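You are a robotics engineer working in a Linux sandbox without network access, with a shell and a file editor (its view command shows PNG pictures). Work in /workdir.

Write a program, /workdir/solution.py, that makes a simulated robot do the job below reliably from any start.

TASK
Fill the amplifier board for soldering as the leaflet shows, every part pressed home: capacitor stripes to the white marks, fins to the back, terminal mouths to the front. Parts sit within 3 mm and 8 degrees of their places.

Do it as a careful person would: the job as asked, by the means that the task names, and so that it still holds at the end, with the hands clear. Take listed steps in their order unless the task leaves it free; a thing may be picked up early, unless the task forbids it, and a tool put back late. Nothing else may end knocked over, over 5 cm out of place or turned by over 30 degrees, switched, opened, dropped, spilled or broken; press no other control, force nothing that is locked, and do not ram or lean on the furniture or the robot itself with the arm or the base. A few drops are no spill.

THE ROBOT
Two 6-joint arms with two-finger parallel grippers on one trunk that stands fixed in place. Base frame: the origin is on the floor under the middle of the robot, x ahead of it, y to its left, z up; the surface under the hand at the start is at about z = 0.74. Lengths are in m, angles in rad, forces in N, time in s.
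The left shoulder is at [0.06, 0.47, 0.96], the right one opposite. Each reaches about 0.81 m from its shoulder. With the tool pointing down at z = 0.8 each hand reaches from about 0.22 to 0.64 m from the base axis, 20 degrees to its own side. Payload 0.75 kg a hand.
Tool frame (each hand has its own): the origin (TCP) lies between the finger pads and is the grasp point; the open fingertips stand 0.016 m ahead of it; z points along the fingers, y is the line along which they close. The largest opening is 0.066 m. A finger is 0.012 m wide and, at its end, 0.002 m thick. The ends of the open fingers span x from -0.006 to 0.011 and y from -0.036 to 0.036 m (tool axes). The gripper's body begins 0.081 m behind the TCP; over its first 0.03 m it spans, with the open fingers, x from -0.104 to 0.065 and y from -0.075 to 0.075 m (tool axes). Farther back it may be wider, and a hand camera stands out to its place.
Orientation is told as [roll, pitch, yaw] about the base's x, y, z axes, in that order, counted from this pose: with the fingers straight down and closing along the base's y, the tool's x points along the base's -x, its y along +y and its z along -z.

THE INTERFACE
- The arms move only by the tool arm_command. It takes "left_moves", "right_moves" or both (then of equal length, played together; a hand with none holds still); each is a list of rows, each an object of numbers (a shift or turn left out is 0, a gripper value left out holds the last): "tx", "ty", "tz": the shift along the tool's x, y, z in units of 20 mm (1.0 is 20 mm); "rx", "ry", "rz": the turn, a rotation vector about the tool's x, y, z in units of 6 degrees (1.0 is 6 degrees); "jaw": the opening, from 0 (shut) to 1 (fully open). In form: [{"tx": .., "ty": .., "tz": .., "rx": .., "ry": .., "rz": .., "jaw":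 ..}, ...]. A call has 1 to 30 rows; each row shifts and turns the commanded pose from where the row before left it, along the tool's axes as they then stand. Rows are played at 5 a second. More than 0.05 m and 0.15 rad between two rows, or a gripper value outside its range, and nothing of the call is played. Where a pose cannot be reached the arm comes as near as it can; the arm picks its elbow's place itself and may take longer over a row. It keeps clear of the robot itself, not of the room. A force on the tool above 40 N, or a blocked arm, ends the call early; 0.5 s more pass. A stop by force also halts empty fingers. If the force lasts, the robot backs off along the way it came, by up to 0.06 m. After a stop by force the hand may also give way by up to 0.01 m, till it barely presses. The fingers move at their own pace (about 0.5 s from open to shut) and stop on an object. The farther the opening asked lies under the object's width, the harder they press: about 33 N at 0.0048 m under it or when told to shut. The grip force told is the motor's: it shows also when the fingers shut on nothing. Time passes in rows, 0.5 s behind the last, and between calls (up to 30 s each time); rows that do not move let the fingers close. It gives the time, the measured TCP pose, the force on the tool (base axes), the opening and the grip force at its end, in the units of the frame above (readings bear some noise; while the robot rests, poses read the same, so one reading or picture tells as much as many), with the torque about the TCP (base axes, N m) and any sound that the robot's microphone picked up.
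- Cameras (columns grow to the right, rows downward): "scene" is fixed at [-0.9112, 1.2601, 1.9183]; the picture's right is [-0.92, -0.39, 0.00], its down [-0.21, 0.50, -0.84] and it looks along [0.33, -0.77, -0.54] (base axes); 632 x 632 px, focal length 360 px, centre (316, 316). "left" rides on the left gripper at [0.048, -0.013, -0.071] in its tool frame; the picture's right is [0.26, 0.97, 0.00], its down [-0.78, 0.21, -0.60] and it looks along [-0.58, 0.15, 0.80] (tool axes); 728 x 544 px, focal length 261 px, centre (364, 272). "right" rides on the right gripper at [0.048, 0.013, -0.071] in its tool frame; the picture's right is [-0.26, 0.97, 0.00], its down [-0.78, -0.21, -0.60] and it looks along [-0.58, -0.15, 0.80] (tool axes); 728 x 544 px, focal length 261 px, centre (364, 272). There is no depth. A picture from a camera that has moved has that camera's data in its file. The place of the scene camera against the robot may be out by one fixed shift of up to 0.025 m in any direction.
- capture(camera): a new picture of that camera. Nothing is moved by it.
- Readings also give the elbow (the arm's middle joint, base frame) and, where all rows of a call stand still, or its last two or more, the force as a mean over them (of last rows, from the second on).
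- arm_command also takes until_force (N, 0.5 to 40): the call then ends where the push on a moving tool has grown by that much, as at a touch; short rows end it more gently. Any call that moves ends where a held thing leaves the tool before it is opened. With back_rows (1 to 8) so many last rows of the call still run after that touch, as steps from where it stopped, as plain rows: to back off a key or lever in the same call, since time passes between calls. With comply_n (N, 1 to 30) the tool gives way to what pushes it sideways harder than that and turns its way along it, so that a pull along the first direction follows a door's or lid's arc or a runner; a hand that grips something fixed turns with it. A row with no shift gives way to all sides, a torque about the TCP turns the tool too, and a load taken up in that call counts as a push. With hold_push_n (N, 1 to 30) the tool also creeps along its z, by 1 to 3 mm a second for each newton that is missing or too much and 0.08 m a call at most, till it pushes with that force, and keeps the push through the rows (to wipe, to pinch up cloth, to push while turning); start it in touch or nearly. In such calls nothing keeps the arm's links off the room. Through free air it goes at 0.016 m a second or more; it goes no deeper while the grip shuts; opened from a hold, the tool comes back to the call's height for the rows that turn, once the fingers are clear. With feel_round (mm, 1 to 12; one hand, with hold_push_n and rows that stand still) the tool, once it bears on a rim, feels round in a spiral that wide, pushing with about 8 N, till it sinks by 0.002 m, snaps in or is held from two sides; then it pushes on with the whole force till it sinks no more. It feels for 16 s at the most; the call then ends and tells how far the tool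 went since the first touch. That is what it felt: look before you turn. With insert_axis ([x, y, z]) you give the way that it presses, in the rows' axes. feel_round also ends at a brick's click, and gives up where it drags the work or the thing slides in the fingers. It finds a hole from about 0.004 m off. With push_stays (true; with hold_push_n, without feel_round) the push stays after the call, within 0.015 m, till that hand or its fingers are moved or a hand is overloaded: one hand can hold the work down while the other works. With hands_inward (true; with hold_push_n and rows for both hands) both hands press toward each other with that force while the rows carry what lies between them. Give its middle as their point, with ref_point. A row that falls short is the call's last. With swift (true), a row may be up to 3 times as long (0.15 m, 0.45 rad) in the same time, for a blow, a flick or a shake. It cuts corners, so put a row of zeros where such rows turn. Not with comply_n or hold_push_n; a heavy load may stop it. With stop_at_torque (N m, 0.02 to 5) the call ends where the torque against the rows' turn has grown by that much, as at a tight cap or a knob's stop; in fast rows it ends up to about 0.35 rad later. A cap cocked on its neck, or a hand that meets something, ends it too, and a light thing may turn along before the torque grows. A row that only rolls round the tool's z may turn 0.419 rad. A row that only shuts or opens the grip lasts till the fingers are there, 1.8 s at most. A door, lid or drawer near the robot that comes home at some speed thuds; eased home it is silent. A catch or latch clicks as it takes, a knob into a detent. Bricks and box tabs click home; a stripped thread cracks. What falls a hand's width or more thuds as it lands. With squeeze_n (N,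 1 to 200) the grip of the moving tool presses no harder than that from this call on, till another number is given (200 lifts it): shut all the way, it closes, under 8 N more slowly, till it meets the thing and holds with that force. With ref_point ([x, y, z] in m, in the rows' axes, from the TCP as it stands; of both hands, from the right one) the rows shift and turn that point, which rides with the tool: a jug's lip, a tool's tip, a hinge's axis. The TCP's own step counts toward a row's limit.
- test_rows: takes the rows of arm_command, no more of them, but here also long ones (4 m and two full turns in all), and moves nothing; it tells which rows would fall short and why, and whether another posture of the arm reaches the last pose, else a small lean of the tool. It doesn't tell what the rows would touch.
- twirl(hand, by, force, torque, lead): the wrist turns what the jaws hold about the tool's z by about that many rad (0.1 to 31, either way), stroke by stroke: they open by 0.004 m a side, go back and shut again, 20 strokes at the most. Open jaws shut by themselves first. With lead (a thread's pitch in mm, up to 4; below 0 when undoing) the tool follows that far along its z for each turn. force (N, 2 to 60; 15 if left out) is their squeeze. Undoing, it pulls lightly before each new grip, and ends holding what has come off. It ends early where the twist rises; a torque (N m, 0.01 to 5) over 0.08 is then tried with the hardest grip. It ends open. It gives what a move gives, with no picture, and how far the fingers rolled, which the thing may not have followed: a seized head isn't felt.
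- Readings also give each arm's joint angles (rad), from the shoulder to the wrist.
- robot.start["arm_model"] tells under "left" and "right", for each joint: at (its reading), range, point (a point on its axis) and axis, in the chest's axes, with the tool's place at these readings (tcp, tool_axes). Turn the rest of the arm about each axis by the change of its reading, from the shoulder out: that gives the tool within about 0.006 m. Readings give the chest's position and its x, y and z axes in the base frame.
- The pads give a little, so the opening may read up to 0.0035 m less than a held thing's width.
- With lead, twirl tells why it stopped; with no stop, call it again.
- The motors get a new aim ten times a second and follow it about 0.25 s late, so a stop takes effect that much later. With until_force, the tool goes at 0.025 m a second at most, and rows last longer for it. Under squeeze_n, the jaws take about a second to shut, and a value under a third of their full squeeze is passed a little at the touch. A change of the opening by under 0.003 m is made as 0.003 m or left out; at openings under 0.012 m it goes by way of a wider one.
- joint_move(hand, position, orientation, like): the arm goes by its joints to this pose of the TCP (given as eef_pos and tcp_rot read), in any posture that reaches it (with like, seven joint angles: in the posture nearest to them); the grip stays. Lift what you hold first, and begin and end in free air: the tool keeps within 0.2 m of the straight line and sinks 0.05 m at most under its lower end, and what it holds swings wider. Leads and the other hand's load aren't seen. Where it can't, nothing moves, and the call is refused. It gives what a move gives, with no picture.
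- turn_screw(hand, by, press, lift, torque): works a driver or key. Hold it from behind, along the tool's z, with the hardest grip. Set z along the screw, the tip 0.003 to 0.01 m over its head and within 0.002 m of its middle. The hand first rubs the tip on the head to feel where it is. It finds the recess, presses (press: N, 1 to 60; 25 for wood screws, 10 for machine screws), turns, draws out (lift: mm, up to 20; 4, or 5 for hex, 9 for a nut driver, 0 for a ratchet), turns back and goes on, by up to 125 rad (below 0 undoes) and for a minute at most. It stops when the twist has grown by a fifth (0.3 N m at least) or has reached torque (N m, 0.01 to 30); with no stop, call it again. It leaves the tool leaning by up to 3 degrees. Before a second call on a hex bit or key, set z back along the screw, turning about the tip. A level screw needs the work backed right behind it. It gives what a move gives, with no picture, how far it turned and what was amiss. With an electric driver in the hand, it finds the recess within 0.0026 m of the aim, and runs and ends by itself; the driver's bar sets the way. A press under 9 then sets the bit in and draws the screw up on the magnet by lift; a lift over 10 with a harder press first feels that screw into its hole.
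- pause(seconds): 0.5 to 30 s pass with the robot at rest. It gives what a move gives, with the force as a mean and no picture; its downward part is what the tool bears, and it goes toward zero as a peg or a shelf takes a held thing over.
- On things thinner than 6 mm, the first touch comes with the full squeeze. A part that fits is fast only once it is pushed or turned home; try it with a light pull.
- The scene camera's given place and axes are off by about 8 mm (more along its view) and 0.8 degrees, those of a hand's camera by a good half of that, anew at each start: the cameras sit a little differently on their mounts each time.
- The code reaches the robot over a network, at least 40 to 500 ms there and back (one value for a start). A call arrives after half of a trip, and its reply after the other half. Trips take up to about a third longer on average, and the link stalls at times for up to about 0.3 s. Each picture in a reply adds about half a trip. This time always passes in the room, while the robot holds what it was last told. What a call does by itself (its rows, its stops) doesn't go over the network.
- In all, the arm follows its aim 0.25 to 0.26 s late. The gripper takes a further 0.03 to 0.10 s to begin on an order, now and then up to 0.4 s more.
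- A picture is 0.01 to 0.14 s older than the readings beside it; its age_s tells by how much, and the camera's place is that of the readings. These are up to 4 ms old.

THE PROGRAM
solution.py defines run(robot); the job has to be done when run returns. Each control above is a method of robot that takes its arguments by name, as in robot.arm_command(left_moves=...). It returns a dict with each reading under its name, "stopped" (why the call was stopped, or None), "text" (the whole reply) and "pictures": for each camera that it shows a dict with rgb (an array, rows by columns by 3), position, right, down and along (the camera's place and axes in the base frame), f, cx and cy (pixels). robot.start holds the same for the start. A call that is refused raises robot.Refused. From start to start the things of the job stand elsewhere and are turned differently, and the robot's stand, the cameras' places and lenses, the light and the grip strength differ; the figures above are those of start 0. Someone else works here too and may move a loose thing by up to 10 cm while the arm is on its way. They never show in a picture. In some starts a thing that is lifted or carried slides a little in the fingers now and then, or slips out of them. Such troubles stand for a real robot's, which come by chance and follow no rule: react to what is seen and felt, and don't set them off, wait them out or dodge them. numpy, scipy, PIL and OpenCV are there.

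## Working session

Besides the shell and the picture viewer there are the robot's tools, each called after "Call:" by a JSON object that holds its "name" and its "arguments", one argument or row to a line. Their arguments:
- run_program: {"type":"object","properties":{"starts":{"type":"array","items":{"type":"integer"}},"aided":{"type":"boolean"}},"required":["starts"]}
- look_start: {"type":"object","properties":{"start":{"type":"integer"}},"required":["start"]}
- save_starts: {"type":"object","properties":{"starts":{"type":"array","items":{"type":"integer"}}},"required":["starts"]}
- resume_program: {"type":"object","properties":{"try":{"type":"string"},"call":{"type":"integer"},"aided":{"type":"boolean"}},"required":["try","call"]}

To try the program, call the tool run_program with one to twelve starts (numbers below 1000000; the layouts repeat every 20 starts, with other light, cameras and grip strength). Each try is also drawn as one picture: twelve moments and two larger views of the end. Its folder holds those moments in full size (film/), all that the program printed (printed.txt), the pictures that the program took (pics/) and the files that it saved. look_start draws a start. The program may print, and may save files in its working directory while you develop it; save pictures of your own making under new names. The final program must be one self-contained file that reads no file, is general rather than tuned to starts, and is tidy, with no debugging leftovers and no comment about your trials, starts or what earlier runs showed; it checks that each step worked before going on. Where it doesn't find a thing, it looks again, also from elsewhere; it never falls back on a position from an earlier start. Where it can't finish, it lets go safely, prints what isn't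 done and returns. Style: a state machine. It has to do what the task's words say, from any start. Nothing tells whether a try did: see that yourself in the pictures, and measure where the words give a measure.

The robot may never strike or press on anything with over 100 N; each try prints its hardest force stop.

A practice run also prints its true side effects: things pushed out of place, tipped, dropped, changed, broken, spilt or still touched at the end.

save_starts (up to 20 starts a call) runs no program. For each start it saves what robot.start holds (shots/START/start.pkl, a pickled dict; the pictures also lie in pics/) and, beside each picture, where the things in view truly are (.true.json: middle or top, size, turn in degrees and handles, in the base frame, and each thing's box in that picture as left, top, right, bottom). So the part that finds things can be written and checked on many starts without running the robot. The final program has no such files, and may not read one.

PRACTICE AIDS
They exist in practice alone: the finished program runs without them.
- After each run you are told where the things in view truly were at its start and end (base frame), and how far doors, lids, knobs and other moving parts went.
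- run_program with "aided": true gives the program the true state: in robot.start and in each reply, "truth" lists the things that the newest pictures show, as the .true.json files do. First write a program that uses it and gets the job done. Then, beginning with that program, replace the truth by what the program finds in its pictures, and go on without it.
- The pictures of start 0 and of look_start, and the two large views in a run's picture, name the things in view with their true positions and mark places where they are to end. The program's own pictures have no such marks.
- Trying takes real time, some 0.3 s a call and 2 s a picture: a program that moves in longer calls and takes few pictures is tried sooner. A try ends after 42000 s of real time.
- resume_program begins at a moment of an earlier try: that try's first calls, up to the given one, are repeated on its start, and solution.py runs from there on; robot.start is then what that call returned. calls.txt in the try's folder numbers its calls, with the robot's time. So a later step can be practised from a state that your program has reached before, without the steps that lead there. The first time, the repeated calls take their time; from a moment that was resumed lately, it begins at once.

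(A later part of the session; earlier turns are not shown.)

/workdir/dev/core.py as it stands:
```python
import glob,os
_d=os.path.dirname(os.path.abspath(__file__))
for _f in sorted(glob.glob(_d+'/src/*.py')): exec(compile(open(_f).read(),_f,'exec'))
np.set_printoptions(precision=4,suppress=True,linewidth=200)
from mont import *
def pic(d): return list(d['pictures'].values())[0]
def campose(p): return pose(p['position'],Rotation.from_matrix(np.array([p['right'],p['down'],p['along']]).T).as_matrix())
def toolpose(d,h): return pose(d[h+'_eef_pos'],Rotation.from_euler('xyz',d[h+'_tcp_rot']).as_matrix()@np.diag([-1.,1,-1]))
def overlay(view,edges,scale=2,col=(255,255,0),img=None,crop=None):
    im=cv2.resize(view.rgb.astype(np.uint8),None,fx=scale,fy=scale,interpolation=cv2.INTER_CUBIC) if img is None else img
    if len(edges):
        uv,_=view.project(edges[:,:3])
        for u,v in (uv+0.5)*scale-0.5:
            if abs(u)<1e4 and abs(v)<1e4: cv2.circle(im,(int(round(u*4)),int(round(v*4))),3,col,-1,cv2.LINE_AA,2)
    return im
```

```bash
cd /workdir/dev && cat src/30_things.py src/40_arm.py
```

```text
# ---------------------------------------------------------------- the things of the job (sizes in mm)

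WHITE, DARK = (1, 0.3, 1), (-1, -1, -1)
FINE = 0.8 * MM
PIN_LENGTH = 7 * MM
HALF_TURN = pose(axes=rot(np.pi * EZ))


def mm(*values):
    return np.array(values, float) * MM


def patch(centre, u, v, mix):
    """The rim of a rectangle with the half sides u and v."""
    return np.vstack([segment(centre + p - q, centre + p + q, -unit(p), STEP, mix, FINE) for p, q in ((u, v), (-u, v), (v, u), (-v, u))])


class Kind:
    """A kind of part. Its frame lies at its seat, between the pins, with the axes that it has on the finished board.

    marks are pairs of a surface's normal and edges on that surface; a polar part fits only one way round.
    holds tell how the fingers may close on it: the hand's heading in degrees, the middle, the width, and a cost.
    """

    def __init__(self, name, pins, solids, marks=(), polar=True, holds=None):
        self.name, self.pins, self.solids, self.marks, self.polar = name, mm(*pins), solids, marks, polar
        body = solids[0]
        self.round = isinstance(body, Rod)
        self.height = max(solid.height for solid in solids)
        if holds is None and self.round:
            holds = [(heading, (0, 0), 2 * body.radius / MM, 0) for heading in range(0, 180, 10)]
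        elif holds is None:
            depth, width = (body.high - body.low)[:2] / MM
            holds = [(0, (0, 0), width, 3), (90, (0, 0), depth, 0)]
            holds += [(side * np.arctan2(depth, width) / DEG, (0, 0), np.hypot(depth, width), 15) for side in (-1, 1)]
        self.holds = holds

    def outline(self, eye):
        """The edges that an eye in the part's frame sees."""
        rows = [solid.edges(eye, pitch=FINE, creases=not (self.round and self.polar)) for solid in self.solids]
        rows += [edges for normal, edges in self.marks if unit(eye - edges[0, 0:3]) @ normal > 0.2]
        rows = np.vstack(rows)
        return rows[unhidden(eye, rows[:, 0:3], [(np.eye(4), self.solids)], -0.4 * MM)]


def capacitor(name, pitch, radius, height, lid):
    top, stripe, bright = mm(0, 0, height + 0.15), 33 * DEG, (1, 1, 0.5)
    marks = [(EZ, arc(top, lid * MM, STEP, bright, (np.pi / 2 + 0.7, 2.5 * np.pi - 0.7), FINE))]
    for side in (-1, 1):
        outward = np.array([side * np.sin(stripe), np.cos(stripe), 0])
        inward, spoke = side * np.cross(EZ, outward), unit(np.array([1.0, side, 0])) * 0.87 * lid * MM
        marks += [(EZ, segment(top + outward * lid * MM, top + outward * (radius - 0.6) * MM, inward, STEP, bright, FINE)),
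                  (outward, segment((outward * radius + 2 * EZ) * MM, (outward * radius + (height - 1) * EZ) * MM, inward, STEP, bright, FINE)),
                  (EZ, segment(top - spoke, top + spoke, np.cross(EZ, spoke), LINE, DARK, FINE))]
    return Kind(name, (pitch / 2, -pitch / 2), [Rod(radius - 0.07, 0.4, height - 0.02 * height)], marks)


def block(depth, width, height):
    return Box((-depth / 2, -width / 2, 0), (depth / 2, width / 2, height))


FUSE = Kind("fuse", (), [Roll(4.95, 9.6, 18.9, 5), Roll(4.95, -18.9, -9.6, 5), Roll(4.7, -9.6, 9.6, 5)], polar=False,
            holds=[(90, (0, 0), 9.5, 0)])
TERMINAL = Kind("terminal block", (5, -5), [block(12.8, 19.4, 19)],
                [(EZ, arc(mm(0, y, 19.7), 2.55 * MM, STEP, (1, 0.7, 0), pitch=FINE)) for y in (5, -5)]
                + [(-EX, patch(mm(-6.4, y, 6), mm(0, 3.2, 0), mm(0, 0, 3.6), (0, -0.3, -1))) for y in (5, -5)])
RELAY = Kind("relay", (11, -4, -11), [block(12.5, 28.6, 25.1)], [(EZ, patch(mm(0, 11.6, 25.1), mm(5, 0, 0), mm(0, 1.5, 0), DARK))])
RECTIFIER = Kind("rectifier", (12.5, 2.5, -5, -12.5), [Box((-2.8, -15, 0), (2.8, 11, 21)), Box((-2.8, 11, 0), (2.8, 15, 17))],
                 holds=[(90, (0, 0), 5.6, 0), (0, (0, 0), 30, 10)])
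COIL = Kind("coil", (6, -6), [Rod(8.85, 0, 21.1)], polar=False)
RESISTOR = Kind("resistor", (4.5, -4.5), [block(9.85, 13.8, 26)], polar=False)
SLIM = capacitor("slim capacitor", 5.5, 6.5, 24, 4.25)
MEDIUM = capacitor("medium capacitor", 7.5, 9, 32.1, 5.9)
TRANSISTOR = Kind("transistor", (5.5, 0, -5.5), [Box((2.2, -11.9, 0), (13.4, 11.9, 32.2)), Box((-2.5, -7.75, 0), (2.2, 7.75, 21.3))],
                  holds=[(0, (4.5, 0), 23.8, 3), (90, (5.45, 0), 15.9, 0)]
                  + [(side * heading, (x, -side * y), width, 15) for side in (-1, 1) for heading, x, y, width in ((25, 7.8, 0, 26.3), (41, 6.6, 1, 25.3))])
BIG = capacitor("big capacitor", 10, 14.95, 42, 9.9)

# The leaflet's steps, each with its places on the amplifier board.
LEAFLET = (
    ((FUSE, -43, 113), (FUSE, -43, 62)),
    ((TERMINAL, -43, -82), (TERMINAL, -43, -117)),
    ((RELAY, 43, -112), (RECTIFIER, 0, 110)),
    ((COIL, 0, -108), (COIL, -43, -47)),
    ((RESISTOR, 0, -3), (RESISTOR, 0, 28), (RESISTOR, 0, -34), (RESISTOR, 0, -65)),
    ((SLIM, 0, 62), (SLIM, -43, -15)),
    ((MEDIUM, 43, 23), (MEDIUM, -43, 18)),
    ((TRANSISTOR, 41, -20), (TRANSISTOR, 41, -64)),
    ((BIG, 43, 66), (BIG, 43, 113)),
)
FUSE_SEAT = 4.5     # height of the clips' seats over the board


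def print_of(kind, centre):
    """The white print and the holes of one place."""
    boxes = {FUSE: (17.7, 45.7), TERMINAL: (15.6, 22.5), RELAY: (15.7, 31.6), RECTIFIER: (8.6, 32.5), RESISTOR: (12.6, 16.6)}
    rings = {COIL: 10.75, SLIM: 8.25, MEDIUM: 10.75, BIG: 16.75}
    halved = kind.round and kind.polar
    if kind in boxes:
        rows = [rectangle(centre, mm(*boxes[kind]), LINE, WHITE)]
    elif halved:
        radius = rings[kind] * MM
        rows = [arc(centre, radius, LINE, WHITE, (np.pi + 0.1, 2 * np.pi - 0.1)), arc(centre, radius + 0.4 * MM, STEP, WHITE, (0, np.pi))]
        rows += [segment(centre + side * radius * EX, centre + side * mm(2.5, 0, 0), EY, STEP, WHITE) for side in (-1, 1)]
    elif kind.round:
        rows = [arc(centre, rings[kind] * MM, LINE, WHITE)]
    else:
        rows = [rectangle(centre + mm(9.05, 0, 0), mm(10.2, 27.5), STEP, WHITE), segment(centre + mm(-4.3, -13.3, 0), centre + mm(-4.3, 13.3, 0), EX, LINE, WHITE)]
        rows += [segment(centre + mm(-4.3, y, 0), centre + mm(3.9, y, 0), EY, LINE, WHITE) for y in (-13.3, 13.3)]
    for y in kind.pins:
        rows.append(arc(centre + y * EY, 0.9 * MM, STEP, DARK))
        if y < 0 or not halved:
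            rows.append(arc(centre + y * EY, 2.4 * MM, STEP, WHITE, pitch=2.5 * MM))
    return np.vstack(rows)


class Board:
    """The amplifier board in its holder; the frame lies on its top, on the middle row."""
    HEIGHT = 39.8 * MM      # over the tray
    solids = [Box((-64, -140, -6), (66, 140, -0.6))] + [Box((-42, side * 134, -40), (44, side * 162, 4)) for side in (-1, 1)]
    solids += [Box((-50.5, y + side * 10.5, 0), (-35.5, y + side * 21.5, 14.5)) for kind, _, y in LEAFLET[0] for side in (-1, 1)]
    edges = np.vstack([print_of(kind, mm(x, y, 0)) for step in LEAFLET for kind, x, y in step]
                      + [segment(mm(65.8, -138, 0), mm(65.8, 138, 0), -EX, STEP, (0, 1, -1), 4 * MM)])

    @classmethod
    def outline(cls, eye):
        return cls.edges


class Tray:
    """The blue job board with its slotted strips and the fuses' cradles; the frame lies on the middle of its top."""
    SIZE = mm(309, 798.6)
    ROWS, SLOT, TOP = (-75, 0, 75), (185, 375), 12.5
    CRADLES = ((-105, 45), (-105, -45))
    strips = [Box((x - 15, side * 185, 0), (x + 15, side * 375, 12.5)) for x in ROWS for side in (-1, 1)]
    posts = [Box((x + a * 5.5, y + b * 11.4, 0), (x + a * 10, y + b * 18.6, 11)) for x, y in CRADLES for a in (-1, 1) for b in (-1, 1)]
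    solids = strips + posts + [Box((-155, -400, -12), (155, 400, -0.6))]
    surroundings = [Box((-400, -900, -60), (400, 900, -12)), Box((200, -260, -12), (400, 260, 330))]       # the bench and the leaflet
    edges = np.vstack([rectangle(np.zeros(3), SIZE, STEP, (-1, 0, 1), 5 * MM), rectangle(np.zeros(3), SIZE - 12.4 * MM, LINE, (1, 1, 0), 5 * MM)]
                      + [segment(mm(x + a * 1.42, side * 186, 12.5), mm(x + a * 1.42, side * 374, 12.5), a * EX, STEP, (1, 0.5, 0.5), 3 * MM)
                         for x in ROWS for side in (-1, 1) for a in (-1, 1)])

    @classmethod
    def outline(cls, eye):
        return np.vstack([cls.edges] + [strip.edges(eye, STEP, (1, 0, -0.7), pitch=2.5 * MM) for strip in cls.strips])


def skin(corners, pitch):
    """Points spread over the hull of some corners."""
    points = []
    for a, b, c in corners[ConvexHull(corners).simplices]:
        count = int(np.ceil(2 * np.linalg.norm([a - b, b - c, c - a], axis=1).max() / pitch))
        points += [a + (b - a) * i / count + (c - a) * j / count for i in range(count + 1) for j in range(count + 1 - i)]
    points = np.vstack([corners, points])
    return points[np.unique(np.floor(points / pitch), axis=0, return_index=True)[1]]


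def corners_of(low, high):
    return np.array([(x, y, z) for x in (low[0], high[0]) for y in (low[1], high[1]) for z in (low[2], high[2])]) * MM


class Hand:
    """The gripper in its tool frame. A finger's y counts outward from half the opening."""
    OPENING, PAD = 66 * MM, mm(2.5, 0, 12)
    FINGER = np.array([(-1.5, 0, 15.5), (6.5, 0.3, 17), (-1.5, 2, 15.5), (6.5, 2.2, 17), (-23.5, 6, -45), (-26, 7, -54), (-22, 7.5, -59), (17.6, 7.8, -59),
                       (25.2, 7.2, -52), (23.8, 6.4, -44.5), (16.6, 27.7, -58.4), (21.9, 21.1, -41.1), (25.2, 25.6, -44.9), (16.9, 21, -29),
                       (-16.9, 21, -29), (-24, 26, -50)]) * MM
    LINES = (((-1.35, -0.11, 14.8), (-23.3, 6.04, -45.3), (1, 0, -0.3)), ((7.6, 1.0, 16.8), (16.9, 21.0, -29.0), (-1, -0.5, -0.3)))
    FINGER_SKIN = np.vstack([FINGER[:4], skin(FINGER, 4 * MM)])
    BODY = np.vstack([skin(corners_of(*box), 10 * MM) for box in (((-25, -77, -110), (25, 77, -74)), ((-105, -29, -146), (30, 29, -98)),
                                                                  ((-30, -30, -215), (32, 30, -146)))])
    CAMERA = skin(corners_of((-9, -9, -19), (9, 9, 0)), 4 * MM)

    @classmethod
    def points(cls, gap, mount):
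        """Points on the surface of the whole hand."""
        fingers = [(cls.FINGER_SKIN + gap / 2 * EY) * (1, side, 1) for side in (-1, 1)]
        return np.vstack(fingers + [cls.BODY, apply(mount, cls.CAMERA)])

    @classmethod
    def fingers(cls, gap):
        return [(cls.FINGER + gap / 2 * EY) * (1, side, 1) for side in (-1, 1)]

    @classmethod
    def outline(cls, gap):
        return np.vstack([segment((mm(*start) + gap / 2 * EY) * (1, side, 1), (mm(*end) + gap / 2 * EY) * (1, side, 1),
                                  np.multiply(inward, (1, side, 1)), STEP, DARK, MM) for start, end, inward in cls.LINES for side in (-1, 1)])


# ---------------------------------------------------------------- arms

JOINTS = [0, 1, 3, 4, 5, 6]     # the readings hold one joint that the arm hasn't
DOWN = np.diag([-1.0, 1.0, -1.0])


def cross_matrix(vector):
    return np.array([[0, -vector[2], vector[1]], [vector[2], 0, -vector[0]], [-vector[1], vector[0], 0]])


def lever(offset):
    """Turns the step of a frame into the step of a frame that is fixed to it at this offset."""
    result = np.eye(6)
    result[:3, 3:] = -cross_matrix(offset)
    return result


def both(axes):
    return np.kron(np.eye(2), axes)


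class Chain:
    """An arm's joints as its model tells them."""

    def __init__(self, model, chest):
        self.zero, self.range = np.array(model["at"])[JOINTS], np.array(model["range"])[JOINTS]
        self.points, self.axes = np.array(model["point"])[JOINTS] + chest, unit(np.array(model["axis"])[JOINTS])
        self.tool = pose(model["tcp"] + chest, Rotation.from_matrix(np.array(model["tool_axes"]).T).as_matrix())

    def forward(self, joints):
        """The tool's pose and its Jacobian."""
        turn, shift, axes, points = np.eye(3), np.zeros(3), np.empty((6, 3)), np.empty((6, 3))
        for i in range(6):
            axes[i], points[i] = turn @ self.axes[i], turn @ self.points[i] + shift
            turn = turn @ rot(self.axes[i] * (joints[i] - self.zero[i]))
            shift = points[i] - turn @ self.points[i]
        tool = pose(shift, turn) @ self.tool
        return tool, np.vstack([np.cross(axes, tool[:3, 3] - points).T, axes.T])

    def posture(self, tool):
        """The joints for a pose, with the elbow up and the wrist bent down; None where it is out of reach."""
        shoulder, elbow, wrist = self.points[[1, 2, 4]]
        upper, fore, hand = (np.linalg.norm(link) for link in (elbow - shoulder, wrist - elbow, self.tool[:3, 3] - wrist))
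        reach = apply(tool, -hand * EZ) - shoulder
        cosine = (reach @ reach - upper ** 2 - fore ** 2) / (2 * upper * fore)
        if abs(cosine) > 0.999:
            return None
        ahead, bend = np.cross(self.axes[1], EZ), np.arccos(cosine)
        first, second = (np.arctan2(link @ ahead, link[2]) for link in (elbow - shoulder, wrist - elbow))
        slope = np.arctan2(np.hypot(*reach[:2]), reach[2]) - np.arctan2(fore * np.sin(bend), upper + fore * cosine)
        mirror = np.sign(self.axes[0, 2])
        arm = self.zero[:3] + (mirror * np.arctan2(np.cross(ahead, reach)[2], ahead @ reach), slope - first, bend - second + first)
        rest = self.forward(np.r_[arm, 0, 0, 0])[0][:3, :3].T @ tool[:3, :3]
        return np.r_[arm, Rotation.from_matrix(rest).as_euler("ZYZ") * (mirror, 1, mirror)]

    def inverse(self, tool, joints):
        """The joints for a pose, found from joints nearby; None where it is out of reach."""
        joints = np.array(joints, float)
        for _ in range(40):
            reached, jacobian = self.forward(joints)
            error = difference(tool, reached)
            if np.abs(error).max() < 1e-6:
                return joints
            step = np.linalg.solve(jacobian.T @ jacobian + 1e-7 * np.eye(6), jacobian.T @ error)
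            joints += step * min(1, 0.3 / np.abs(step).max())
        return None


class Calibration:
    """A Kalman filter for what the readings don't tell.

    For each arm: the joints' offsets, their sag, the step of its base and that of its camera; then the step of the amplifier board.
    """
    OFFSET, SAG, BASE, MOUNT, SIZE = slice(0, 6), slice(6, 9), slice(9, 15), slice(15, 21), 21
    BOARD = slice(42, 48)

    def __init__(self):
        arm = np.r_[[0.035] * 6, [0.012] * 3, [10 * MM] * 3, [0.015] * 3, [4 * MM] * 3, [0.5 * DEG] * 3]
        self.state = np.zeros(48)
        self.covariance = np.diag(np.r_[arm, arm, mm(4, 4, 0.5), 0.002, 0.002, 0.02] ** 2)

    def expected(self, slope, noise):
        return slope @ self.covariance @ slope.T + noise

    def learn(self, slope, noise, prior, covariance, fit):
        """Take in a fit that began from a prior with this covariance, without counting that prior twice."""
        total = np.linalg.inv(fit.covariance)
        information, pull = total - np.linalg.inv(covariance), total @ difference(fit.frame, prior)
        gain = self.covariance @ slope.T @ np.linalg.inv(np.eye(6) + information @ self.expected(slope, noise))
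        self.state += gain @ pull
        self.covariance -= gain @ information @ slope @ self.covariance
        self.covariance = (self.covariance + self.covariance.T) / 2
        self.covariance += np.diag(np.r_[np.tile(np.r_[[1e-4] * 6, [0] * 15], 2), [0] * 6] ** 2)


class Arm:
    """One arm: its readings, where its tool truly is, and moves that allow for the play in its joints."""
    PLAY = np.array([5.5, 15.0, 4.0, 3.0, 2.5, 4.0]) * 1e-3       # half the dead band of each joint
    DROOP = np.array([0.0, -14.0, 8.0, 0.0, -6.0, 0.0]) * 1e-3    # aim minus reading in the middle of that band
    STIFFNESS = np.array([43.0, 250.0, 210.0, 10.0, 35.0, 10.0])     # N m per rad

    def __init__(self, robot, name, calibration):
        self.robot, self.name, self.calibration = robot, name, calibration
        self.side = 1 if name == "left" else -1
        self.first = 0 if name == "left" else Calibration.SIZE
        start = robot.start
        self.chain = Chain(start["arm_model"][name], np.array(start["chest position"]))
        self.shoulder = self.chain.points[1]
        self.read(start)
        self.told_mount = inv(self.told) @ camera_pose(start["pictures"][name])
        self.aim = self.joints.copy()
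        self.lead = np.array([self.DROOP - self.PLAY, self.DROOP + self.PLAY])     # aim minus reading on the way down and up
        self.jaw = 1.0

    def read(self, reply):
        self.told = pose(reply[self.name + "_eef_pos"], Rotation.from_euler("xyz", reply[self.name + "_tcp_rot"]).as_matrix() @ DOWN)
        rough = np.array(reply[self.name + "_joint angles"])[JOINTS]
        exact = self.chain.inverse(self.told, rough)
        self.joints = exact if exact is not None and np.abs(exact - rough).max() < 0.02 else rough
        self.gap, self.squeeze = reply[self.name + "_finger_gap"], reply[self.name + "_finger_force"]
        self.force = np.array(reply.get(self.name + "_mean force", reply[self.name + "_ft_force"]))

    # where things truly are

    def part(self, piece):
        return self.calibration.state[self.first:self.first + Calibration.SIZE][piece]

    def base(self):
        return nudged(pose(self.shoulder), self.part(Calibration.BASE)) @ pose(-self.shoulder)

    def sag(self, joints):
        """How each joint's sag moves it; it grows with the reach beyond that joint."""
        result = np.zeros((6, 3))
        result[[1, 2, 4], [0, 1, 2]] = self.chain.forward(joints)[1][2, [1, 2, 4]] / 0.5 + (1.0, 0.7, 0.1)
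        return result

    def bend(self, joints):
        return self.part(Calibration.OFFSET) + self.sag(joints) @ self.part(Calibration.SAG)

    def tool_at(self, joints):
        return self.base() @ self.chain.forward(joints + self.bend(joints))[0]

    def joints_for(self, tool, near):
        true = self.chain.inverse(inv(self.base()) @ tool, near + self.bend(near))
        return None if true is None else true - self.bend(true)

    def posture(self, tool, spare=None):
        """The joints for a true pose. With a spare for the shoulder, only such as leave room for corrections."""
        true = self.chain.posture(inv(self.base()) @ tool)
        if true is None:
            return None
        joints = true - self.bend(true)
        room = ((0, 0, 0.28, 0, 1.9, 0), (0, 0, 0, 0, 0, 0)) if spare is None else ((0.1, 0.1, 0.5, 0.1, 2.1, 0.1), (-0.1, -spare, -0.3, -0.1, -0.1, -0.1))
        low, high = self.chain.range.T + room
        return joints if (joints > low).all() and (joints < high).all() and (spare is None or true[2] > 0.56) else None

    @property
    def tool(self):
        return self.tool_at(self.joints)

    @property
    def mount(self):
        return nudged(self.told_mount, self.part(Calibration.MOUNT))

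    def camera_slope(self):
        """How the camera's pose changes with the calibration's state."""
        tool, jacobian = self.chain.forward(self.joints + self.bend(self.joints))
        eye = (tool @ self.mount)[:3, 3]
        joints = lever(eye - tool[:3, 3]) @ jacobian
        slope = np.zeros((6, len(self.calibration.state)))
        slope[:, self.first:self.first + Calibration.SIZE] = np.c_[joints, joints @ self.sag(self.joints), lever(eye - self.shoulder), both(tool[:3, :3])]
        return slope

    # moving

    def play(self, aims, jaw=None, still=0, **options):
        """Send the joints' aims as rows. Returns the last reply."""
        last, rows = self.chain.forward(self.aim)[0], []
        for aim in aims:
            new = self.chain.forward(aim)[0]
            step = difference(new, last)
            count = int(np.ceil(max(np.linalg.norm(step[:3]) / 0.049, np.linalg.norm(step[3:]) / 0.147, 1e-9)))
            for _ in range(count):
                local = both(last[:3, :3].T) @ step / count
                rows.append(dict(zip(("tx", "ty", "tz", "rx", "ry", "rz"), map(float, np.r_[local[:3] / 0.02, local[3:] / (6 * DEG)]))))
                last = nudged(last, step / count)
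            self.aim = aim
        rows += [{"tx": 0.0} for _ in range(still)]
        if jaw is not None:
            rows[0]["jaw"] = self.jaw = float(np.clip(jaw, 0, 1))
        for first in range(0, len(rows), 30):
            reply = self.robot.arm_command(**{self.name + "_moves": rows[first:first + 30]}, **options)
            self.read(reply)
            if reply["stopped"] or "out of reach" in reply["text"]:
                self.aim = self.joints.copy()
                return reply
        return reply

    def follow(self, path, jaw=None, learn=True, **options):
        """Go through a list of joint readings, each joint's aim leading by its play."""
        lead, anchor, way, aims = np.clip(self.aim - self.joints, *self.lead), self.joints, np.zeros(6), []
        for joints in path:
            moved = np.abs(joints - anchor) > 0.0006
            way = np.where(moved, np.sign(joints - anchor), way)
            anchor = np.where(moved, joints, anchor)
            lead = np.where(way > 0, self.lead[1], np.where(way < 0, self.lead[0], lead))
            aims.append(joints + lead)
        reply = self.play(aims, jaw, **options)
        if learn and not reply["stopped"]:
            miss = np.clip(path[-1] - self.joints, -0.012, 0.012) * np.abs(way)
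            self.lead += miss * np.array([np.where(way < 0, 0.4, 0.15), np.where(way > 0, 0.4, 0.15)])
            middle, half = self.lead.mean(0), np.clip((self.lead[1] - self.lead[0]) / 2, 0.3 * self.PLAY, 1.7 * self.PLAY)
            self.lead = np.array([middle - half, middle + half])
        return reply

    def press(self, shift, force, point, rows=1):
        """Aim at the tool's pose moved by a shift, and beyond it by what the joints give under a force at a point."""
        tool, jacobian = self.chain.forward(self.joints + self.bend(self.joints))
        jacobian = lever(point - self.tool[:3, 3]) @ jacobian
        motion = np.linalg.solve(jacobian.T @ jacobian + np.diag([0, 1, 1, 0, 0, 0]) * 1e-3, jacobian[:3].T @ shift)
        torque = jacobian[:3].T @ force
        way = np.clip((motion + torque / self.STIFFNESS) / (2 * self.PLAY), -1, 1)
        way[1] = np.sign(torque[1])
        aim = self.joints + motion + self.lead.mean(0) + way * (self.lead[1] - self.lead[0]) / 2 + torque / self.STIFFNESS
        aim = np.clip(aim, self.chain.range[:, 0] + 0.01, self.chain.range[:, 1] - 0.01)
        return self.play([self.aim + (aim - self.aim) * (i + 1) / rows for i in range(rows)])

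    def line(self, goal, stride=0.02):
        """The joints along the straight line to a pose of the tool; None where it leaves the arm's reach."""
        start, joints, path = self.tool, self.joints, []
        step = difference(goal, start)
        count = int(np.ceil(max(np.linalg.norm(step[:3]) / stride, np.linalg.norm(step[3:]) / 0.1, 1e-9)))
        for i in range(1, count + 1):
            joints = self.joints_for(nudged(start, step * i / count), joints)
            if joints is None:
                return None
            path.append(joints)
        return path

    def sweep(self, start, goal):
        """The joints along the straight line in their own space."""
        step = difference(self.tool_at(goal), self.tool_at(start))
        count = int(np.ceil(max(np.linalg.norm(step[:3]) / 0.035, np.abs(goal - start).max() / 0.12, np.linalg.norm(step[3:]) / 0.12, 1e-9)))
        return [start + (goal - start) * i / count for i in range(1, count + 1)]


def camera_pose(picture):
    return pose(picture["position"], Rotation.from_matrix(np.array([picture["right"], picture["down"], picture["along"]]).T).as_matrix())
```

```bash
cd /workdir/dev && cat src/50_sight.py src/60_grips.py
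```

```text
# ---------------------------------------------------------------- seeing

READING_NOISE = spread(0.2 * MM, 0.8e-3)


class Part:
    def __init__(self, kind, frame):
        self.kind, self.frame = kind, frame
        self.holder = None      # the arm that holds it; its frame is then relative to that arm's tool

    @property
    def where(self):
        return self.frame if self.holder is None else self.holder.tool @ self.frame


class Scene:
    """What is known of the bench, and the looks that keep it up to date."""

    def __init__(self, robot):
        self.robot, self.calibration = robot, Calibration()
        self.arms = [Arm(robot, name, self.calibration) for name in ("left", "right")]
        self.tray = self.rough_board = None
        self.parts = []

    @property
    def board(self):
        return nudged(self.rough_board, self.calibration.state[Calibration.BOARD])

    def fixtures(self):
        return [(self.tray, Tray.solids), (self.board, Board.solids)]

    def bodies(self, without=None):
        return [(part.where, part.kind.solids) for part in self.parts if part is not without]

    def obstacles(self, without=None):
        return self.bodies(without) + self.fixtures() + [(self.tray, Tray.surroundings)]

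    def hide_fingers(self, view, arm):
        """Mask the fingers, and the dark shapes that reach into the picture from its rim."""
        mask = np.zeros(view.free.shape, np.uint8)
        for finger in Hand.fingers(arm.gap):
            pixels = view.project(apply(view.camera @ inv(arm.mount), finger))[0]
            cv2.fillConvexPoly(mask, cv2.convexHull(np.clip(pixels, -3000, 3000).astype(np.int32)), 1)
        view.free = cv2.dilate(mask, np.ones((7, 7), np.uint8)) == 0

    def fit_fingers(self, arm, picture):
        """Learn from the fingers how the camera sits on the hand."""
        view, mount = View(picture, arm.mount), arm.mount
        slope = np.zeros((6, len(self.calibration.state)))
        slope[:, arm.first:arm.first + Calibration.SIZE][:, Calibration.MOUNT] = -np.eye(6)
        noise, pivot = spread(0.4 * MM, 0.3 * DEG), pose(mount[:3, 3])
        covariance = self.calibration.expected(slope, noise)

        def outline(view, frame):
            edges = carried(frame @ inv(pivot), Hand.outline(arm.gap))
            return edges[view.usable(edges[:, 0:3])]

        fit = fit_pose([view], outline, pivot, covariance)
        if fit.agreement > 0.4:
            self.calibration.learn(slope, noise, pivot, covariance, fit)
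        return fit

    def fit_fixture(self, arm, view, fixture):
        """Learn from the tray or the amplifier board where the camera is."""
        view.camera = arm.tool @ arm.mount
        eye, frame = view.camera[:3, 3], self.board if fixture is Board else self.tray
        slope = -arm.camera_slope()
        if fixture is Board:
            slope[:, Calibration.BOARD] = lever(eye - frame[:3, 3])
        covariance, pivot = 2 * self.calibration.expected(slope, 2 * READING_NOISE), pose(eye)
        edges = carried(frame, fixture.outline(apply(inv(frame), eye)))
        edges = edges[np.linalg.norm(edges[:, 0:3] - eye, axis=1) < 0.4]
        edges = edges[view.usable(edges[:, 0:3])]
        edges = edges[unhidden(eye, edges[:, 0:3], self.fixtures(), -0.2 * MM) & unhidden(eye, edges[:, 0:3], self.bodies(), 0.7 * MM)]

        def outline(view, moved):
            rows = carried(moved @ inv(pivot), edges)
            return rows[view.usable(rows[:, 0:3])]

        fit = fit_pose([view], outline, pivot, covariance)
        if fit.agreement > 0.35 and fit.support > 40:
            self.calibration.learn(slope, READING_NOISE, pivot, covariance, fit)
            view.camera = inv(fit.frame @ inv(pivot)) @ view.camera
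        return fit

    def look(self, arm, fingers=False):
        """Take a picture with this hand's camera and learn from it. Returns the view."""
        picture = self.robot.capture(camera=arm.name)["pictures"][arm.name]
        if fingers:
            self.fit_fingers(arm, picture)
        view = View(picture, arm.tool @ arm.mount)
        self.hide_fingers(view, arm)
        order = (Board, Tray) if abs(apply(inv(self.tray), arm.tool[:3, 3])[1]) > 0.16 else (Tray, Board)
        view.fits = [self.fit_fixture(arm, view, fixture) for fixture in order]
        view.camera = arm.tool @ arm.mount
        return view

    def fit_part(self, views, part, prior, covariance, start=None):
        def outline(view, frame):
            eye = view.camera[:3, 3]
            edges = carried(frame, part.kind.outline(apply(inv(frame), eye)))
            edges = edges[view.usable(edges[:, 0:3])]
            return edges[unhidden(eye, edges[:, 0:3], others, -0.5 * MM)]

        others = self.bodies(part) + self.fixtures()
        return fit_pose(views, outline, prior, covariance, start=start)


# ---------------------------------------------------------------- choosing grips

PLAY_ROUND_PART = 8 * MM    # how much wider than the part the fingers open
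PRESS_SPARE = 0.075         # what the shoulder's aim needs beyond its place to press a part home


def hand_axes(heading, lean):
    """The tool's axes with the fingers leaning toward a heading; in degrees."""
    return rot(heading * DEG * EZ) @ rot(-lean * DEG * EY) @ DOWN


def clearance(points, bodies, enough=0.02):
    """How near the points come to the bodies."""
    least = enough
    for frame, solids in bodies:
        local = apply(inv(frame), points)
        if len(solids) <= 3 and np.abs(local).max(1).min() > 0.045 + enough:
            continue
        for solid in solids:
            near = local[local[:, 2] < solid.height + least]
            if len(near):
                least = min(least, solid.distance(near).min())
    return least


class Grip:
    """A way to hold a part: the tool's pose in the part's frame."""

    def __init__(self, axes, middle, width, cost):
        self.tool, self.width, self.cost = pose(middle - axes @ Hand.PAD, axes), width, cost
        self.opening = max(width + PLAY_ROUND_PART, 14 * MM)


def upright_grips(kind):
    """All grips from above, the best first: those that lean little and hold low."""
    heights = [4.5] if kind is FUSE else np.arange(9, kind.height / MM - 3, 4)
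    grips = [Grip(hand_axes(heading + turn, lean), mm(*middle, height), width * MM, cost + abs(lean) + 0.8 * (height - heights[0]) + 3 * (lean < 0))
             for heading, middle, width, cost in kind.holds for turn in (0, 180) for lean in range(-30, 61, 3) for height in heights]
    return sorted(grips, key=lambda grip: grip.cost)


class Planner:
    """Finds grips with which an arm can take a part where it is and set it down where it is wanted."""
    NEEDED, WANTED = 1.8 * MM, 4 * MM

    def __init__(self, scene, arm, part):
        self.arm, self.part = arm, part
        self.obstacles = scene.obstacles(part)

    def cost(self, grip, frame, spare=0.03):
        """What it costs to have the hand there with this grip; infinite where it can't be."""
        tool = frame @ grip.tool
        joints = self.arm.posture(tool, spare)
        if joints is None or self.arm.posture(nudged(tool, mm(0, 0, 45, 0, 0, 0)), 0.0) is None:
            return np.inf
        room = clearance(apply(tool, Hand.points(grip.opening, self.arm.mount)), self.obstacles, self.WANTED)
        return np.inf if room < self.NEEDED else 5 * (self.WANTED - room) / MM + 30 * max(0.75 - joints[2], 0) + 0.5 * abs(joints[5])

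    def best(self, grips, stops, bound=np.inf):
        """The cheapest grip that suits all stops, which are pairs of the part's pose and the shoulder's spare."""
        found = None
        for grip in grips:
            total = grip.cost
            if total >= bound:
                break
            for frame, spare in stops:
                total += self.cost(grip, frame, spare) if total < bound else np.inf
            if total < bound:
                found, bound = grip, total
        return found, bound
```

```bash
cd /workdir/dev && cat xlib.py x5lib.py x5.py xv.py cl.py
```

```text
# ---- experiment helpers
import pickle, time
np.set_printoptions(precision=2,suppress=True,linewidth=200)
def orient(yaw,pitch,roll=0): return rot([0,0,yaw*DEG])@rot([roll*DEG,0,0])@rot([0,-pitch*DEG,0])@DOWN
LAYOUT=[(BIG,.64,.21,0),(BIG,.64,.35,1),(MEDIUM,.565,.21,0),(MEDIUM,.64,-.35,0),(SLIM,.49,.28,1),(SLIM,.49,-.35,0),(RESISTOR,.49,.21,0),(RESISTOR,.565,.28,0),(RESISTOR,.49,-.28,0),(RESISTOR,.565,-.35,0),(COIL,.565,.35,0),(COIL,.565,-.21,0),(TRANSISTOR,.64,.28,0),(TRANSISTOR,.64,-.21,0),(RELAY,.64,-.28,1),(RECTIFIER,.49,.35,0),(TERMINAL,.49,-.21,0),(TERMINAL,.565,-.28,1),(FUSE,.4592,.045,0),(FUSE,.4592,-.045,0)]
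class Rec:
    def __init__(s,robot): s.r=robot; s.start=robot.start; s.Refused=robot.Refused; s.n=0; s.last=None; s.truth=None; s.calls=[]
    def __getattr__(s,k):
        def f(**kw):
            rep=getattr(s.r,k)(**kw); s.n+=1
            if k!='capture': s.last=rep
            if rep.get('truth'): s.truth=rep['truth']
            s.calls.append((k,kw,{a:b for a,b in rep.items() if a not in('pictures','truth')}))
            return rep
        return f
class X:
    def __init__(s,robot):
        s.robot=Rec(robot); s.sc=Scene(s.robot); sc=s.sc
        sc.tray=pose((.565,0,.752)); sc.rough_board=pose((.574,0,.7918))
        sc.parts=[Part(k,pose((x,y,.7645 if k is not FUSE else .7584),rot(EZ*np.pi*f))) for k,x,y,f in LAYOUT]
        s.L,s.R=sc.arms; s.views=[]
    def part(s,x,y): return min(s.sc.parts,key=lambda p:np.hypot(*(p.where[:2,3]-(x,y))))
    def solve(s,arm,T):
        d=T[:3,3]-arm.shoulder; az=np.arctan2(d[1],d[0]); yaw=np.arctan2(-T[0,1],T[1,1])
        q=arm.joints_for(T,np.array([az,0.6,1.2,0,1.1,(az-yaw+np.pi)%(2*np.pi)-np.pi]))
        assert q is not None and q[2]>0.45 and q[1]<1.2,('reach',T[:3,3],q)
        return q
    def travel(s,arm,T,jaw=None): return arm.follow(arm.sweep(arm.joints,s.solve(arm,T)),jaw)
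    def err(s,arm,T):
        d=difference(arm.tool,T); return np.r_[d[:3]*1e3,d[3:]/DEG]
    def go(s,arm,T,stride=0.02,**kw): return arm.follow(arm.line(T,stride),**kw)
    def settle(s,arm,T,tol=0.6,ztol=2,n=6):
        out=[]
        for i in range(n):
            e=s.err(arm,T); out.append(e[:3].round(1).tolist())
            if np.hypot(*e[:2])<tol and abs(e[2])<ztol: break
            s.go(arm,T)
        return out
    def look(s,arm,tag='',fingers=False,keep=True):
        c=arm.tool@arm.mount; v=s.sc.look(arm,fingers); v.tag=tag; v.gap=arm.gap; v.tool=arm.tool; v.moved=difference(v.camera,c)
        if keep: s.views.append(dict(tag=tag,rgb=v.rgb.astype(np.uint8),camera=v.camera,gap=arm.gap,tool=arm.tool,f=v.f,hand=arm.name,truth=s.robot.truth,n=s.robot.n,board=s.sc.board,parts=[(p.kind.name,p.where,p.holder is not None) for p in s.sc.parts]))
        return v
    def calibrate(s,arm,verbose=False):
        k=arm.side; s.travel(arm,pose((.42,k*.3,1.0),orient(0,0)),1.)
        for p,y,t,j in (((.55,.2,.9),0,10,1),((.52,.1,.87),25,20,.6),((.56,.0,.87),40,42,.3),((.52,.14,.87),90,0,1),((.55,.28,.87),-60,0,.6),((.55,.25,.86),0,0,1)):
            s.travel(arm,pose((p[0],k*p[1],p[2]),orient(-k*y,t)),j); v=s.look(arm,'cal',True,False)
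            if verbose: print('cal',arm.name,v.moved[:3]*1e3,v.moved[3:]/DEG,[(round(float(f.agreement),2),int(f.support)) for f in v.fits])
    def truth(s,part):
        c=apply(part.where,mm(0,0,10)); T=[t for t in (s.robot.truth or []) if part.kind.name in t['name']]
        if not T: return None
        t=min(T,key=lambda t:np.linalg.norm(t['centre']-c)); return t['centre'],t['yaw'],t['tilt'],t['foot_top_z']
    def save(s): pickle.dump((s.views,s.robot.calls),open('x.pkl','wb'))
    def refit(s,arm,part,tag=''):
        v=s.look(arm,tag); T=arm.tool; W=part.where; pv=pose(apply(T,mm(2.5,0,12)))
        cov=both(T[:3,:3])@np.diag(np.r_[mm(.5,.4,.5),np.array([1.5,6,1.5])*DEG]**2)@both(T[:3,:3]).T
        Lv=lever(W[:3,3]-pv[:3,3]); f=s.sc.fit_part([v],part,W,Lv@cov@Lv.T)
        if f.agreement>0.3: part.frame=inv(T)@f.frame; s.views[-1]['parts']=[(p.kind.name,p.where,p.holder is not None) for p in s.sc.parts]
        return f
    def tips(s,part,place):
        W=inv(place)@part.where; return 'tip',apply(W,-EZ*PIN_LENGTH)*1e3,'rot',rotvec(W[:3,:3])/DEG
def up(T,d,dx=0,dy=0): return pose(T[:3,3]+mm(dx,dy,d),T[:3,:3])
def notes(r): return [l for l in r['text'].split('\n') if not l.startswith(('left','right','chest','t:'))] or ''
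STIFF=np.array([43,330,240,10,38,10.])
def push(x,a,point,F,ref=None,M=(0,0,0),still=0,**kw):
    """aim for a force F (N, base axes) at a point; ref = joints to hold"""
    q=a.joints if ref is None else ref; T=a.tool_at(q); J=lever(point-a.tool[:3,3])@a.chain.forward(q)[1]
    way=np.linalg.solve(J,np.r_[0,0,-1,0,0,0.]); lead=a.lead.mean(0)+np.clip(way/1.0,-1,1)*(a.lead[1]-a.lead[0])/2
    return a.play([q+lead+J.T@np.r_[F,M]/STIFF],still=still,**kw)
def pick(x,a,part,G,jaw=0.55):
    x.travel(a,up(G,40),jaw); x.look(a,'hover'); x.settle(a,up(G,20))
    x.go(a,G,0.006); x.settle(a,G)
    a.play([],0,still=1); part.frame=inv(a.tool)@part.frame; part.holder=a
    x.go(a,up(G,10),0.004); x.go(a,up(G,60),0.01); x.refit(a,part,'lifted'); print('gap',a.gap,a.squeeze)
def desc(g):
    R=g.tool[:3,:3]; return 'heading %.0f lean %.0f h %.0f w %.0f'%(np.degrees(np.arctan2(-R[0,1],R[1,1])),np.degrees(np.arcsin(R[2,0]*-1)),apply(g.tool,Hand.PAD)[2]*1e3,g.width*1e3)
def raised(T,d): return pose(T[:3,3]+EZ*d,T[:3,:3])
class Y(X):
    def solve(s,arm,T):
        q=arm.posture(T); assert q is not None,('reach',T[:3,3]); return q
    def held(s,arm): return next((p for p in s.sc.parts if p.holder is arm),None)
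    def travel(s,arm,T,jaw=None):
        goal=s.solve(arm,T); part=s.held(arm); pts=Hand.points(max(arm.gap,(jaw or 0)*.066),arm.mount)
        if part: pts=np.vstack([pts,apply(part.frame,skin(corners_of((-15,-15,-7),(15,15,10)),6*MM))])
        obst=s.sc.obstacles(part)
        for lift in (0,.05,.1,.16,.24):
            a,b=arm.joints-lift*np.eye(6)[1],goal-lift*np.eye(6)[1]; mid=arm.sweep(a,b)
            if all(clearance(apply(arm.tool_at(q),pts),obst,.015)>=.015 for q in mid[:-1]): break
        return arm.follow((arm.sweep(arm.joints,a) if lift else [])+mid+(arm.sweep(b,goal) if lift else []),jaw)
    def trim(s,arm,T,point,tol=0.8,ztol=2.0,n=6):
        out=[]
        for i in range(n):
            e=apply(arm.tool,point)-apply(T,point); out.append((e*1e3).round(1).tolist())
            if np.hypot(*e[:2])<tol*MM and abs(e[2])<ztol*MM: break
            s.go(arm,raised(T,e[2]) if abs(e[2])<ztol*MM else T)
        return out
    def fit_standing(s,arm,part,tag):
        v=s.look(arm,tag); f=s.sc.fit_part([v],part,part.frame,np.diag(np.r_[mm(.4,1.5,.2),np.array([.5,.5,2])*DEG]**2))
        d=difference(f.frame,part.frame); print('  seen',round(f.agreement,2),d[:3]*1e3,d[3:]/DEG)
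        if f.agreement>0.3: part.frame=f.frame
    def refit(s,arm,part,tag='',sig=6):
        v=s.look(arm,tag); T=arm.tool; W=part.where; pv=apply(T,Hand.PAD)
        cov=both(T[:3,:3])@np.diag(np.r_[mm(.5,.4,.5),np.array([1.5,sig,1.5])*DEG]**2)@both(T[:3,:3]).T
        Lv=lever(W[:3,3]-pv); f=s.sc.fit_part([v],part,W,Lv@cov@Lv.T)
        if f.agreement>0.3: part.frame=inv(T)@f.frame; s.views[-1]['parts']=[(p.kind.name,p.where,p.holder is not None) for p in s.sc.parts]
        return f
    def pick(s,a,part,g):
        G=part.frame@g.tool
        s.travel(a,raised(G,.045),g.opening/.066); s.fit_standing(a,part,'hover'); G=part.frame@g.tool
        top=part.kind.height-apply(g.tool,Hand.PAD)[2]
        s.trim(a,raised(G,top+.014),Hand.PAD,1.5,3); s.go(a,G,0.006); t=s.trim(a,G,Hand.PAD,1.0,1.5)
        a.play([],0,still=1); part.frame=inv(a.tool)@part.frame; part.holder=a
        part.frame[1,3]-=apply(part.frame,apply(g.tool,Hand.PAD))[1]
        s.refit(a,part,'shut',1); T=a.tool
        s.go(a,raised(T,.012),0.004,learn=False); s.go(a,raised(T,.05),0.01); F0=part.frame; f=s.refit(a,part,'lifted',2); d=difference(part.frame,F0)
        print('  pick',t[-1],len(t),'gap',a.gap,a.squeeze,'fit',round(f.agreement,2),d[:3]*1e3,d[3:]/DEG,s.truth(part)[1:3])
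    def insert(s,a,part,px,py,forces=(5,10,15,20,25,30)):
        fuse=part.kind is FUSE; L=5*MM if fuse else PIN_LENGTH
        flip=HALF_TURN if getattr(part,'flip',False) else np.eye(4)
        place=lambda: s.sc.board@pose(mm(px,py,FUSE_SEAT if fuse else 0))@flip
        goal=lambda h: raised(place()@inv(part.frame),h)
        tip=lambda: apply(part.frame,-EZ*(0 if fuse else L))
        def err(): return apply(a.tool,tip())-apply(place(),-EZ*(0 if fuse else L))
        def show(t,r,look=True):
            ag=s.refit(a,part,t,3).agreement if look else 0
            print('    %-5s'%t,(err()*1e3).round(1),(rotvec(part.where[:3,:3]@place()[:3,:3].T)/DEG).round(),'F',a.force.round(),((a.aim-a.joints-a.lead.mean(0))*1e3).round()[[1,2,4]],(round(float(ag),2),*s.truth(part)[1:]) if look else '',notes(r))
        s.travel(a,goal(.045)); s.refit(a,part,'over',1.5)
        for attempt in range(4):
            s.go(a,goal(L+.010),0.008,learn=attempt==0); s.refit(a,part,'close',1.5)
            for peck in range(4):
                t=s.trim(a,goal(L+.007),tip(),1.0,2.5,5)
                r=s.go(a,goal(L-.002),0.004,learn=False); show('land',r,False)
                if np.hypot(*err()[:2])<1.3*MM: break
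                s.go(a,goal(L+.007),learn=False)
            pad0=apply(a.tool,Hand.PAD)-err()
            for F in forces:
                pad=apply(a.tool,Hand.PAD); shift=np.r_[(pad0-pad)[:2]*1.0,-min(2*MM,max(err()[2],0))]
                way=unit(apply(part.where,-EZ*L)-apply(part.where,apply(inv(part.frame),Hand.PAD))) if part.kind is TRANSISTOR else -EZ
                r=a.press(shift,F*way/-way[2],pad,2); snap='snap' in r['text']; show('F%d'%F,r)
                if snap or r['stopped'] or err()[2]<0.3*MM: break
            if snap or err()[2]<1*MM: break
            a.press(np.zeros(3),EZ*1e-6,pad,2)
        else: return False
        a.press(np.zeros(3),-EZ*1e-6,apply(a.tool,Hand.PAD),2)
        part.frame=place(); part.holder=None
        a.play([],max(a.gap+.008,.014)/.066,still=1); s.go(a,raised(a.tool,.045),0.008,learn=False); s.look(a,'left'); print('  end',s.truth(part),place()[:3,3])
        return True
    def job(s,src,px,py,pred=lambda g:True,flip=False):
        part=s.part(*src); a=s.L if src[1]>0 or part.kind is FUSE else s.R; part.flip=flip
        place=s.sc.board@pose(mm(px,py,FUSE_SEAT if part.kind is FUSE else 0))@(HALF_TURN if flip else np.eye(4))
        g,c=Planner(s.sc,a,part).best([g for g in upright_grips(part.kind) if pred(g)],[(place,PRESS_SPARE),(part.frame,.03)])
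        print(part.kind.name,px,py,a.name,desc(g),round(c)); s.pick(a,part,g); return s.insert(a,part,px,py)
    def park(s,a): s.travel(a,pose((.38,a.side*.42,1.0),orient(0,0)))
def heading(g): R=g.tool[:3,:3]; return np.degrees(np.arctan2(-R[0,1],R[1,1]))
def run(robot):
    x=Y(robot)
    try:
        x.park(x.L); x.calibrate(x.R)
        x.job((.565,-.21),0,-108) and x.job((.49,-.28),0,-65,lambda g:abs(heading(g))<1) and x.job((.565,-.35),0,-34,lambda g:abs(heading(g)-35)<2) and x.job((.64,-.35),-43,18) and x.job((.64,-.21),41,-64)
    finally: x.save()
from core import *
import sys,glob
KINDS={k.name:k for k in(FUSE,TERMINAL,RELAY,RECTIFIER,COIL,RESISTOR,SLIM,MEDIUM,TRANSISTOR,BIG)}
def loadx(r): return pickle.load(open(glob.glob('/workdir/runs/%s*'%r)[0]+'/x.pkl','rb'))
def mkview(d): return View(dict(rgb=d['rgb'],f=d['f'],cx=364,cy=272),d['camera'])
def zoom(d,P=None,half=60,s=3.5,ov=True,g=0.7):
    v=mkview(d); P=apply(d['tool'],mm(0,0,15)) if P is None else P
    u,w=v.project(np.array(P))[0]; M=np.array([[-s,0,s*u+half*s],[0,-s,s*w+half*s]]); n=int(2*half*s)
    im=((cv2.warpAffine(d['rgb'],M,(n,n),flags=cv2.INTER_CUBIC)/255)**g*255).astype(np.uint8)
    if ov:
        for name,F,held in d['parts']:
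            if np.linalg.norm(F[:3,3]-P)>0.045: continue
            k=KINDS[name]; pts=apply(F,k.outline(apply(inv(F),v.camera[:3,3]))[::3,:3])
            tips=apply(F,np.array([[0,y,-PIN_LENGTH] for y in k.pins]).reshape(-1,3))
            for Q,c in((pts,(255,255,0)),(tips,(255,0,0))):
                for p in v.project(Q)[0]@M[:,:2].T+M[:,2]: cv2.circle(im,(int(p[0]*4),int(p[1]*4)),4,c,-1,cv2.LINE_AA,2)
    return im
if __name__=='__main__':
    V,_=loadx(sys.argv[1]); sel=eval(sys.argv[2]) if len(sys.argv)>2 else range(len(V)); kw=eval('dict(%s)'%(sys.argv[3] if len(sys.argv)>3 else ''))
    cols=kw.pop('cols',4); mont([('%d %s'%(i,V[i]['tag']),zoom(V[i],**kw)) for i in sel],cols=cols,rot=False)
from xv import *
np.set_printoptions(precision=1,suppress=True)
V,C=loadx(sys.argv[1]); h=sys.argv[2]; a,b=int(sys.argv[3]),int(sys.argv[4])
for i,(k,kw,rep) in enumerate(C):
    if a<=i<b and k!='capture':
        rows=kw.get(h+'_moves',[]); s=np.sum([[r.get(x,0) for x in('tx','ty','tz')] for r in rows],0)*20 if rows else ''
        print(i,k,len(rows),s,np.array(rep[h+'_eef_pos'])*1e3,np.array(rep[h+'_tcp_rot'])/DEG,rep[h+'_ft_force'],rep[h+'_finger_gap'],rep['stopped'],[l for l in rep['text'].split('\n') if not l.startswith(('left','right','chest','t:'))])
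```

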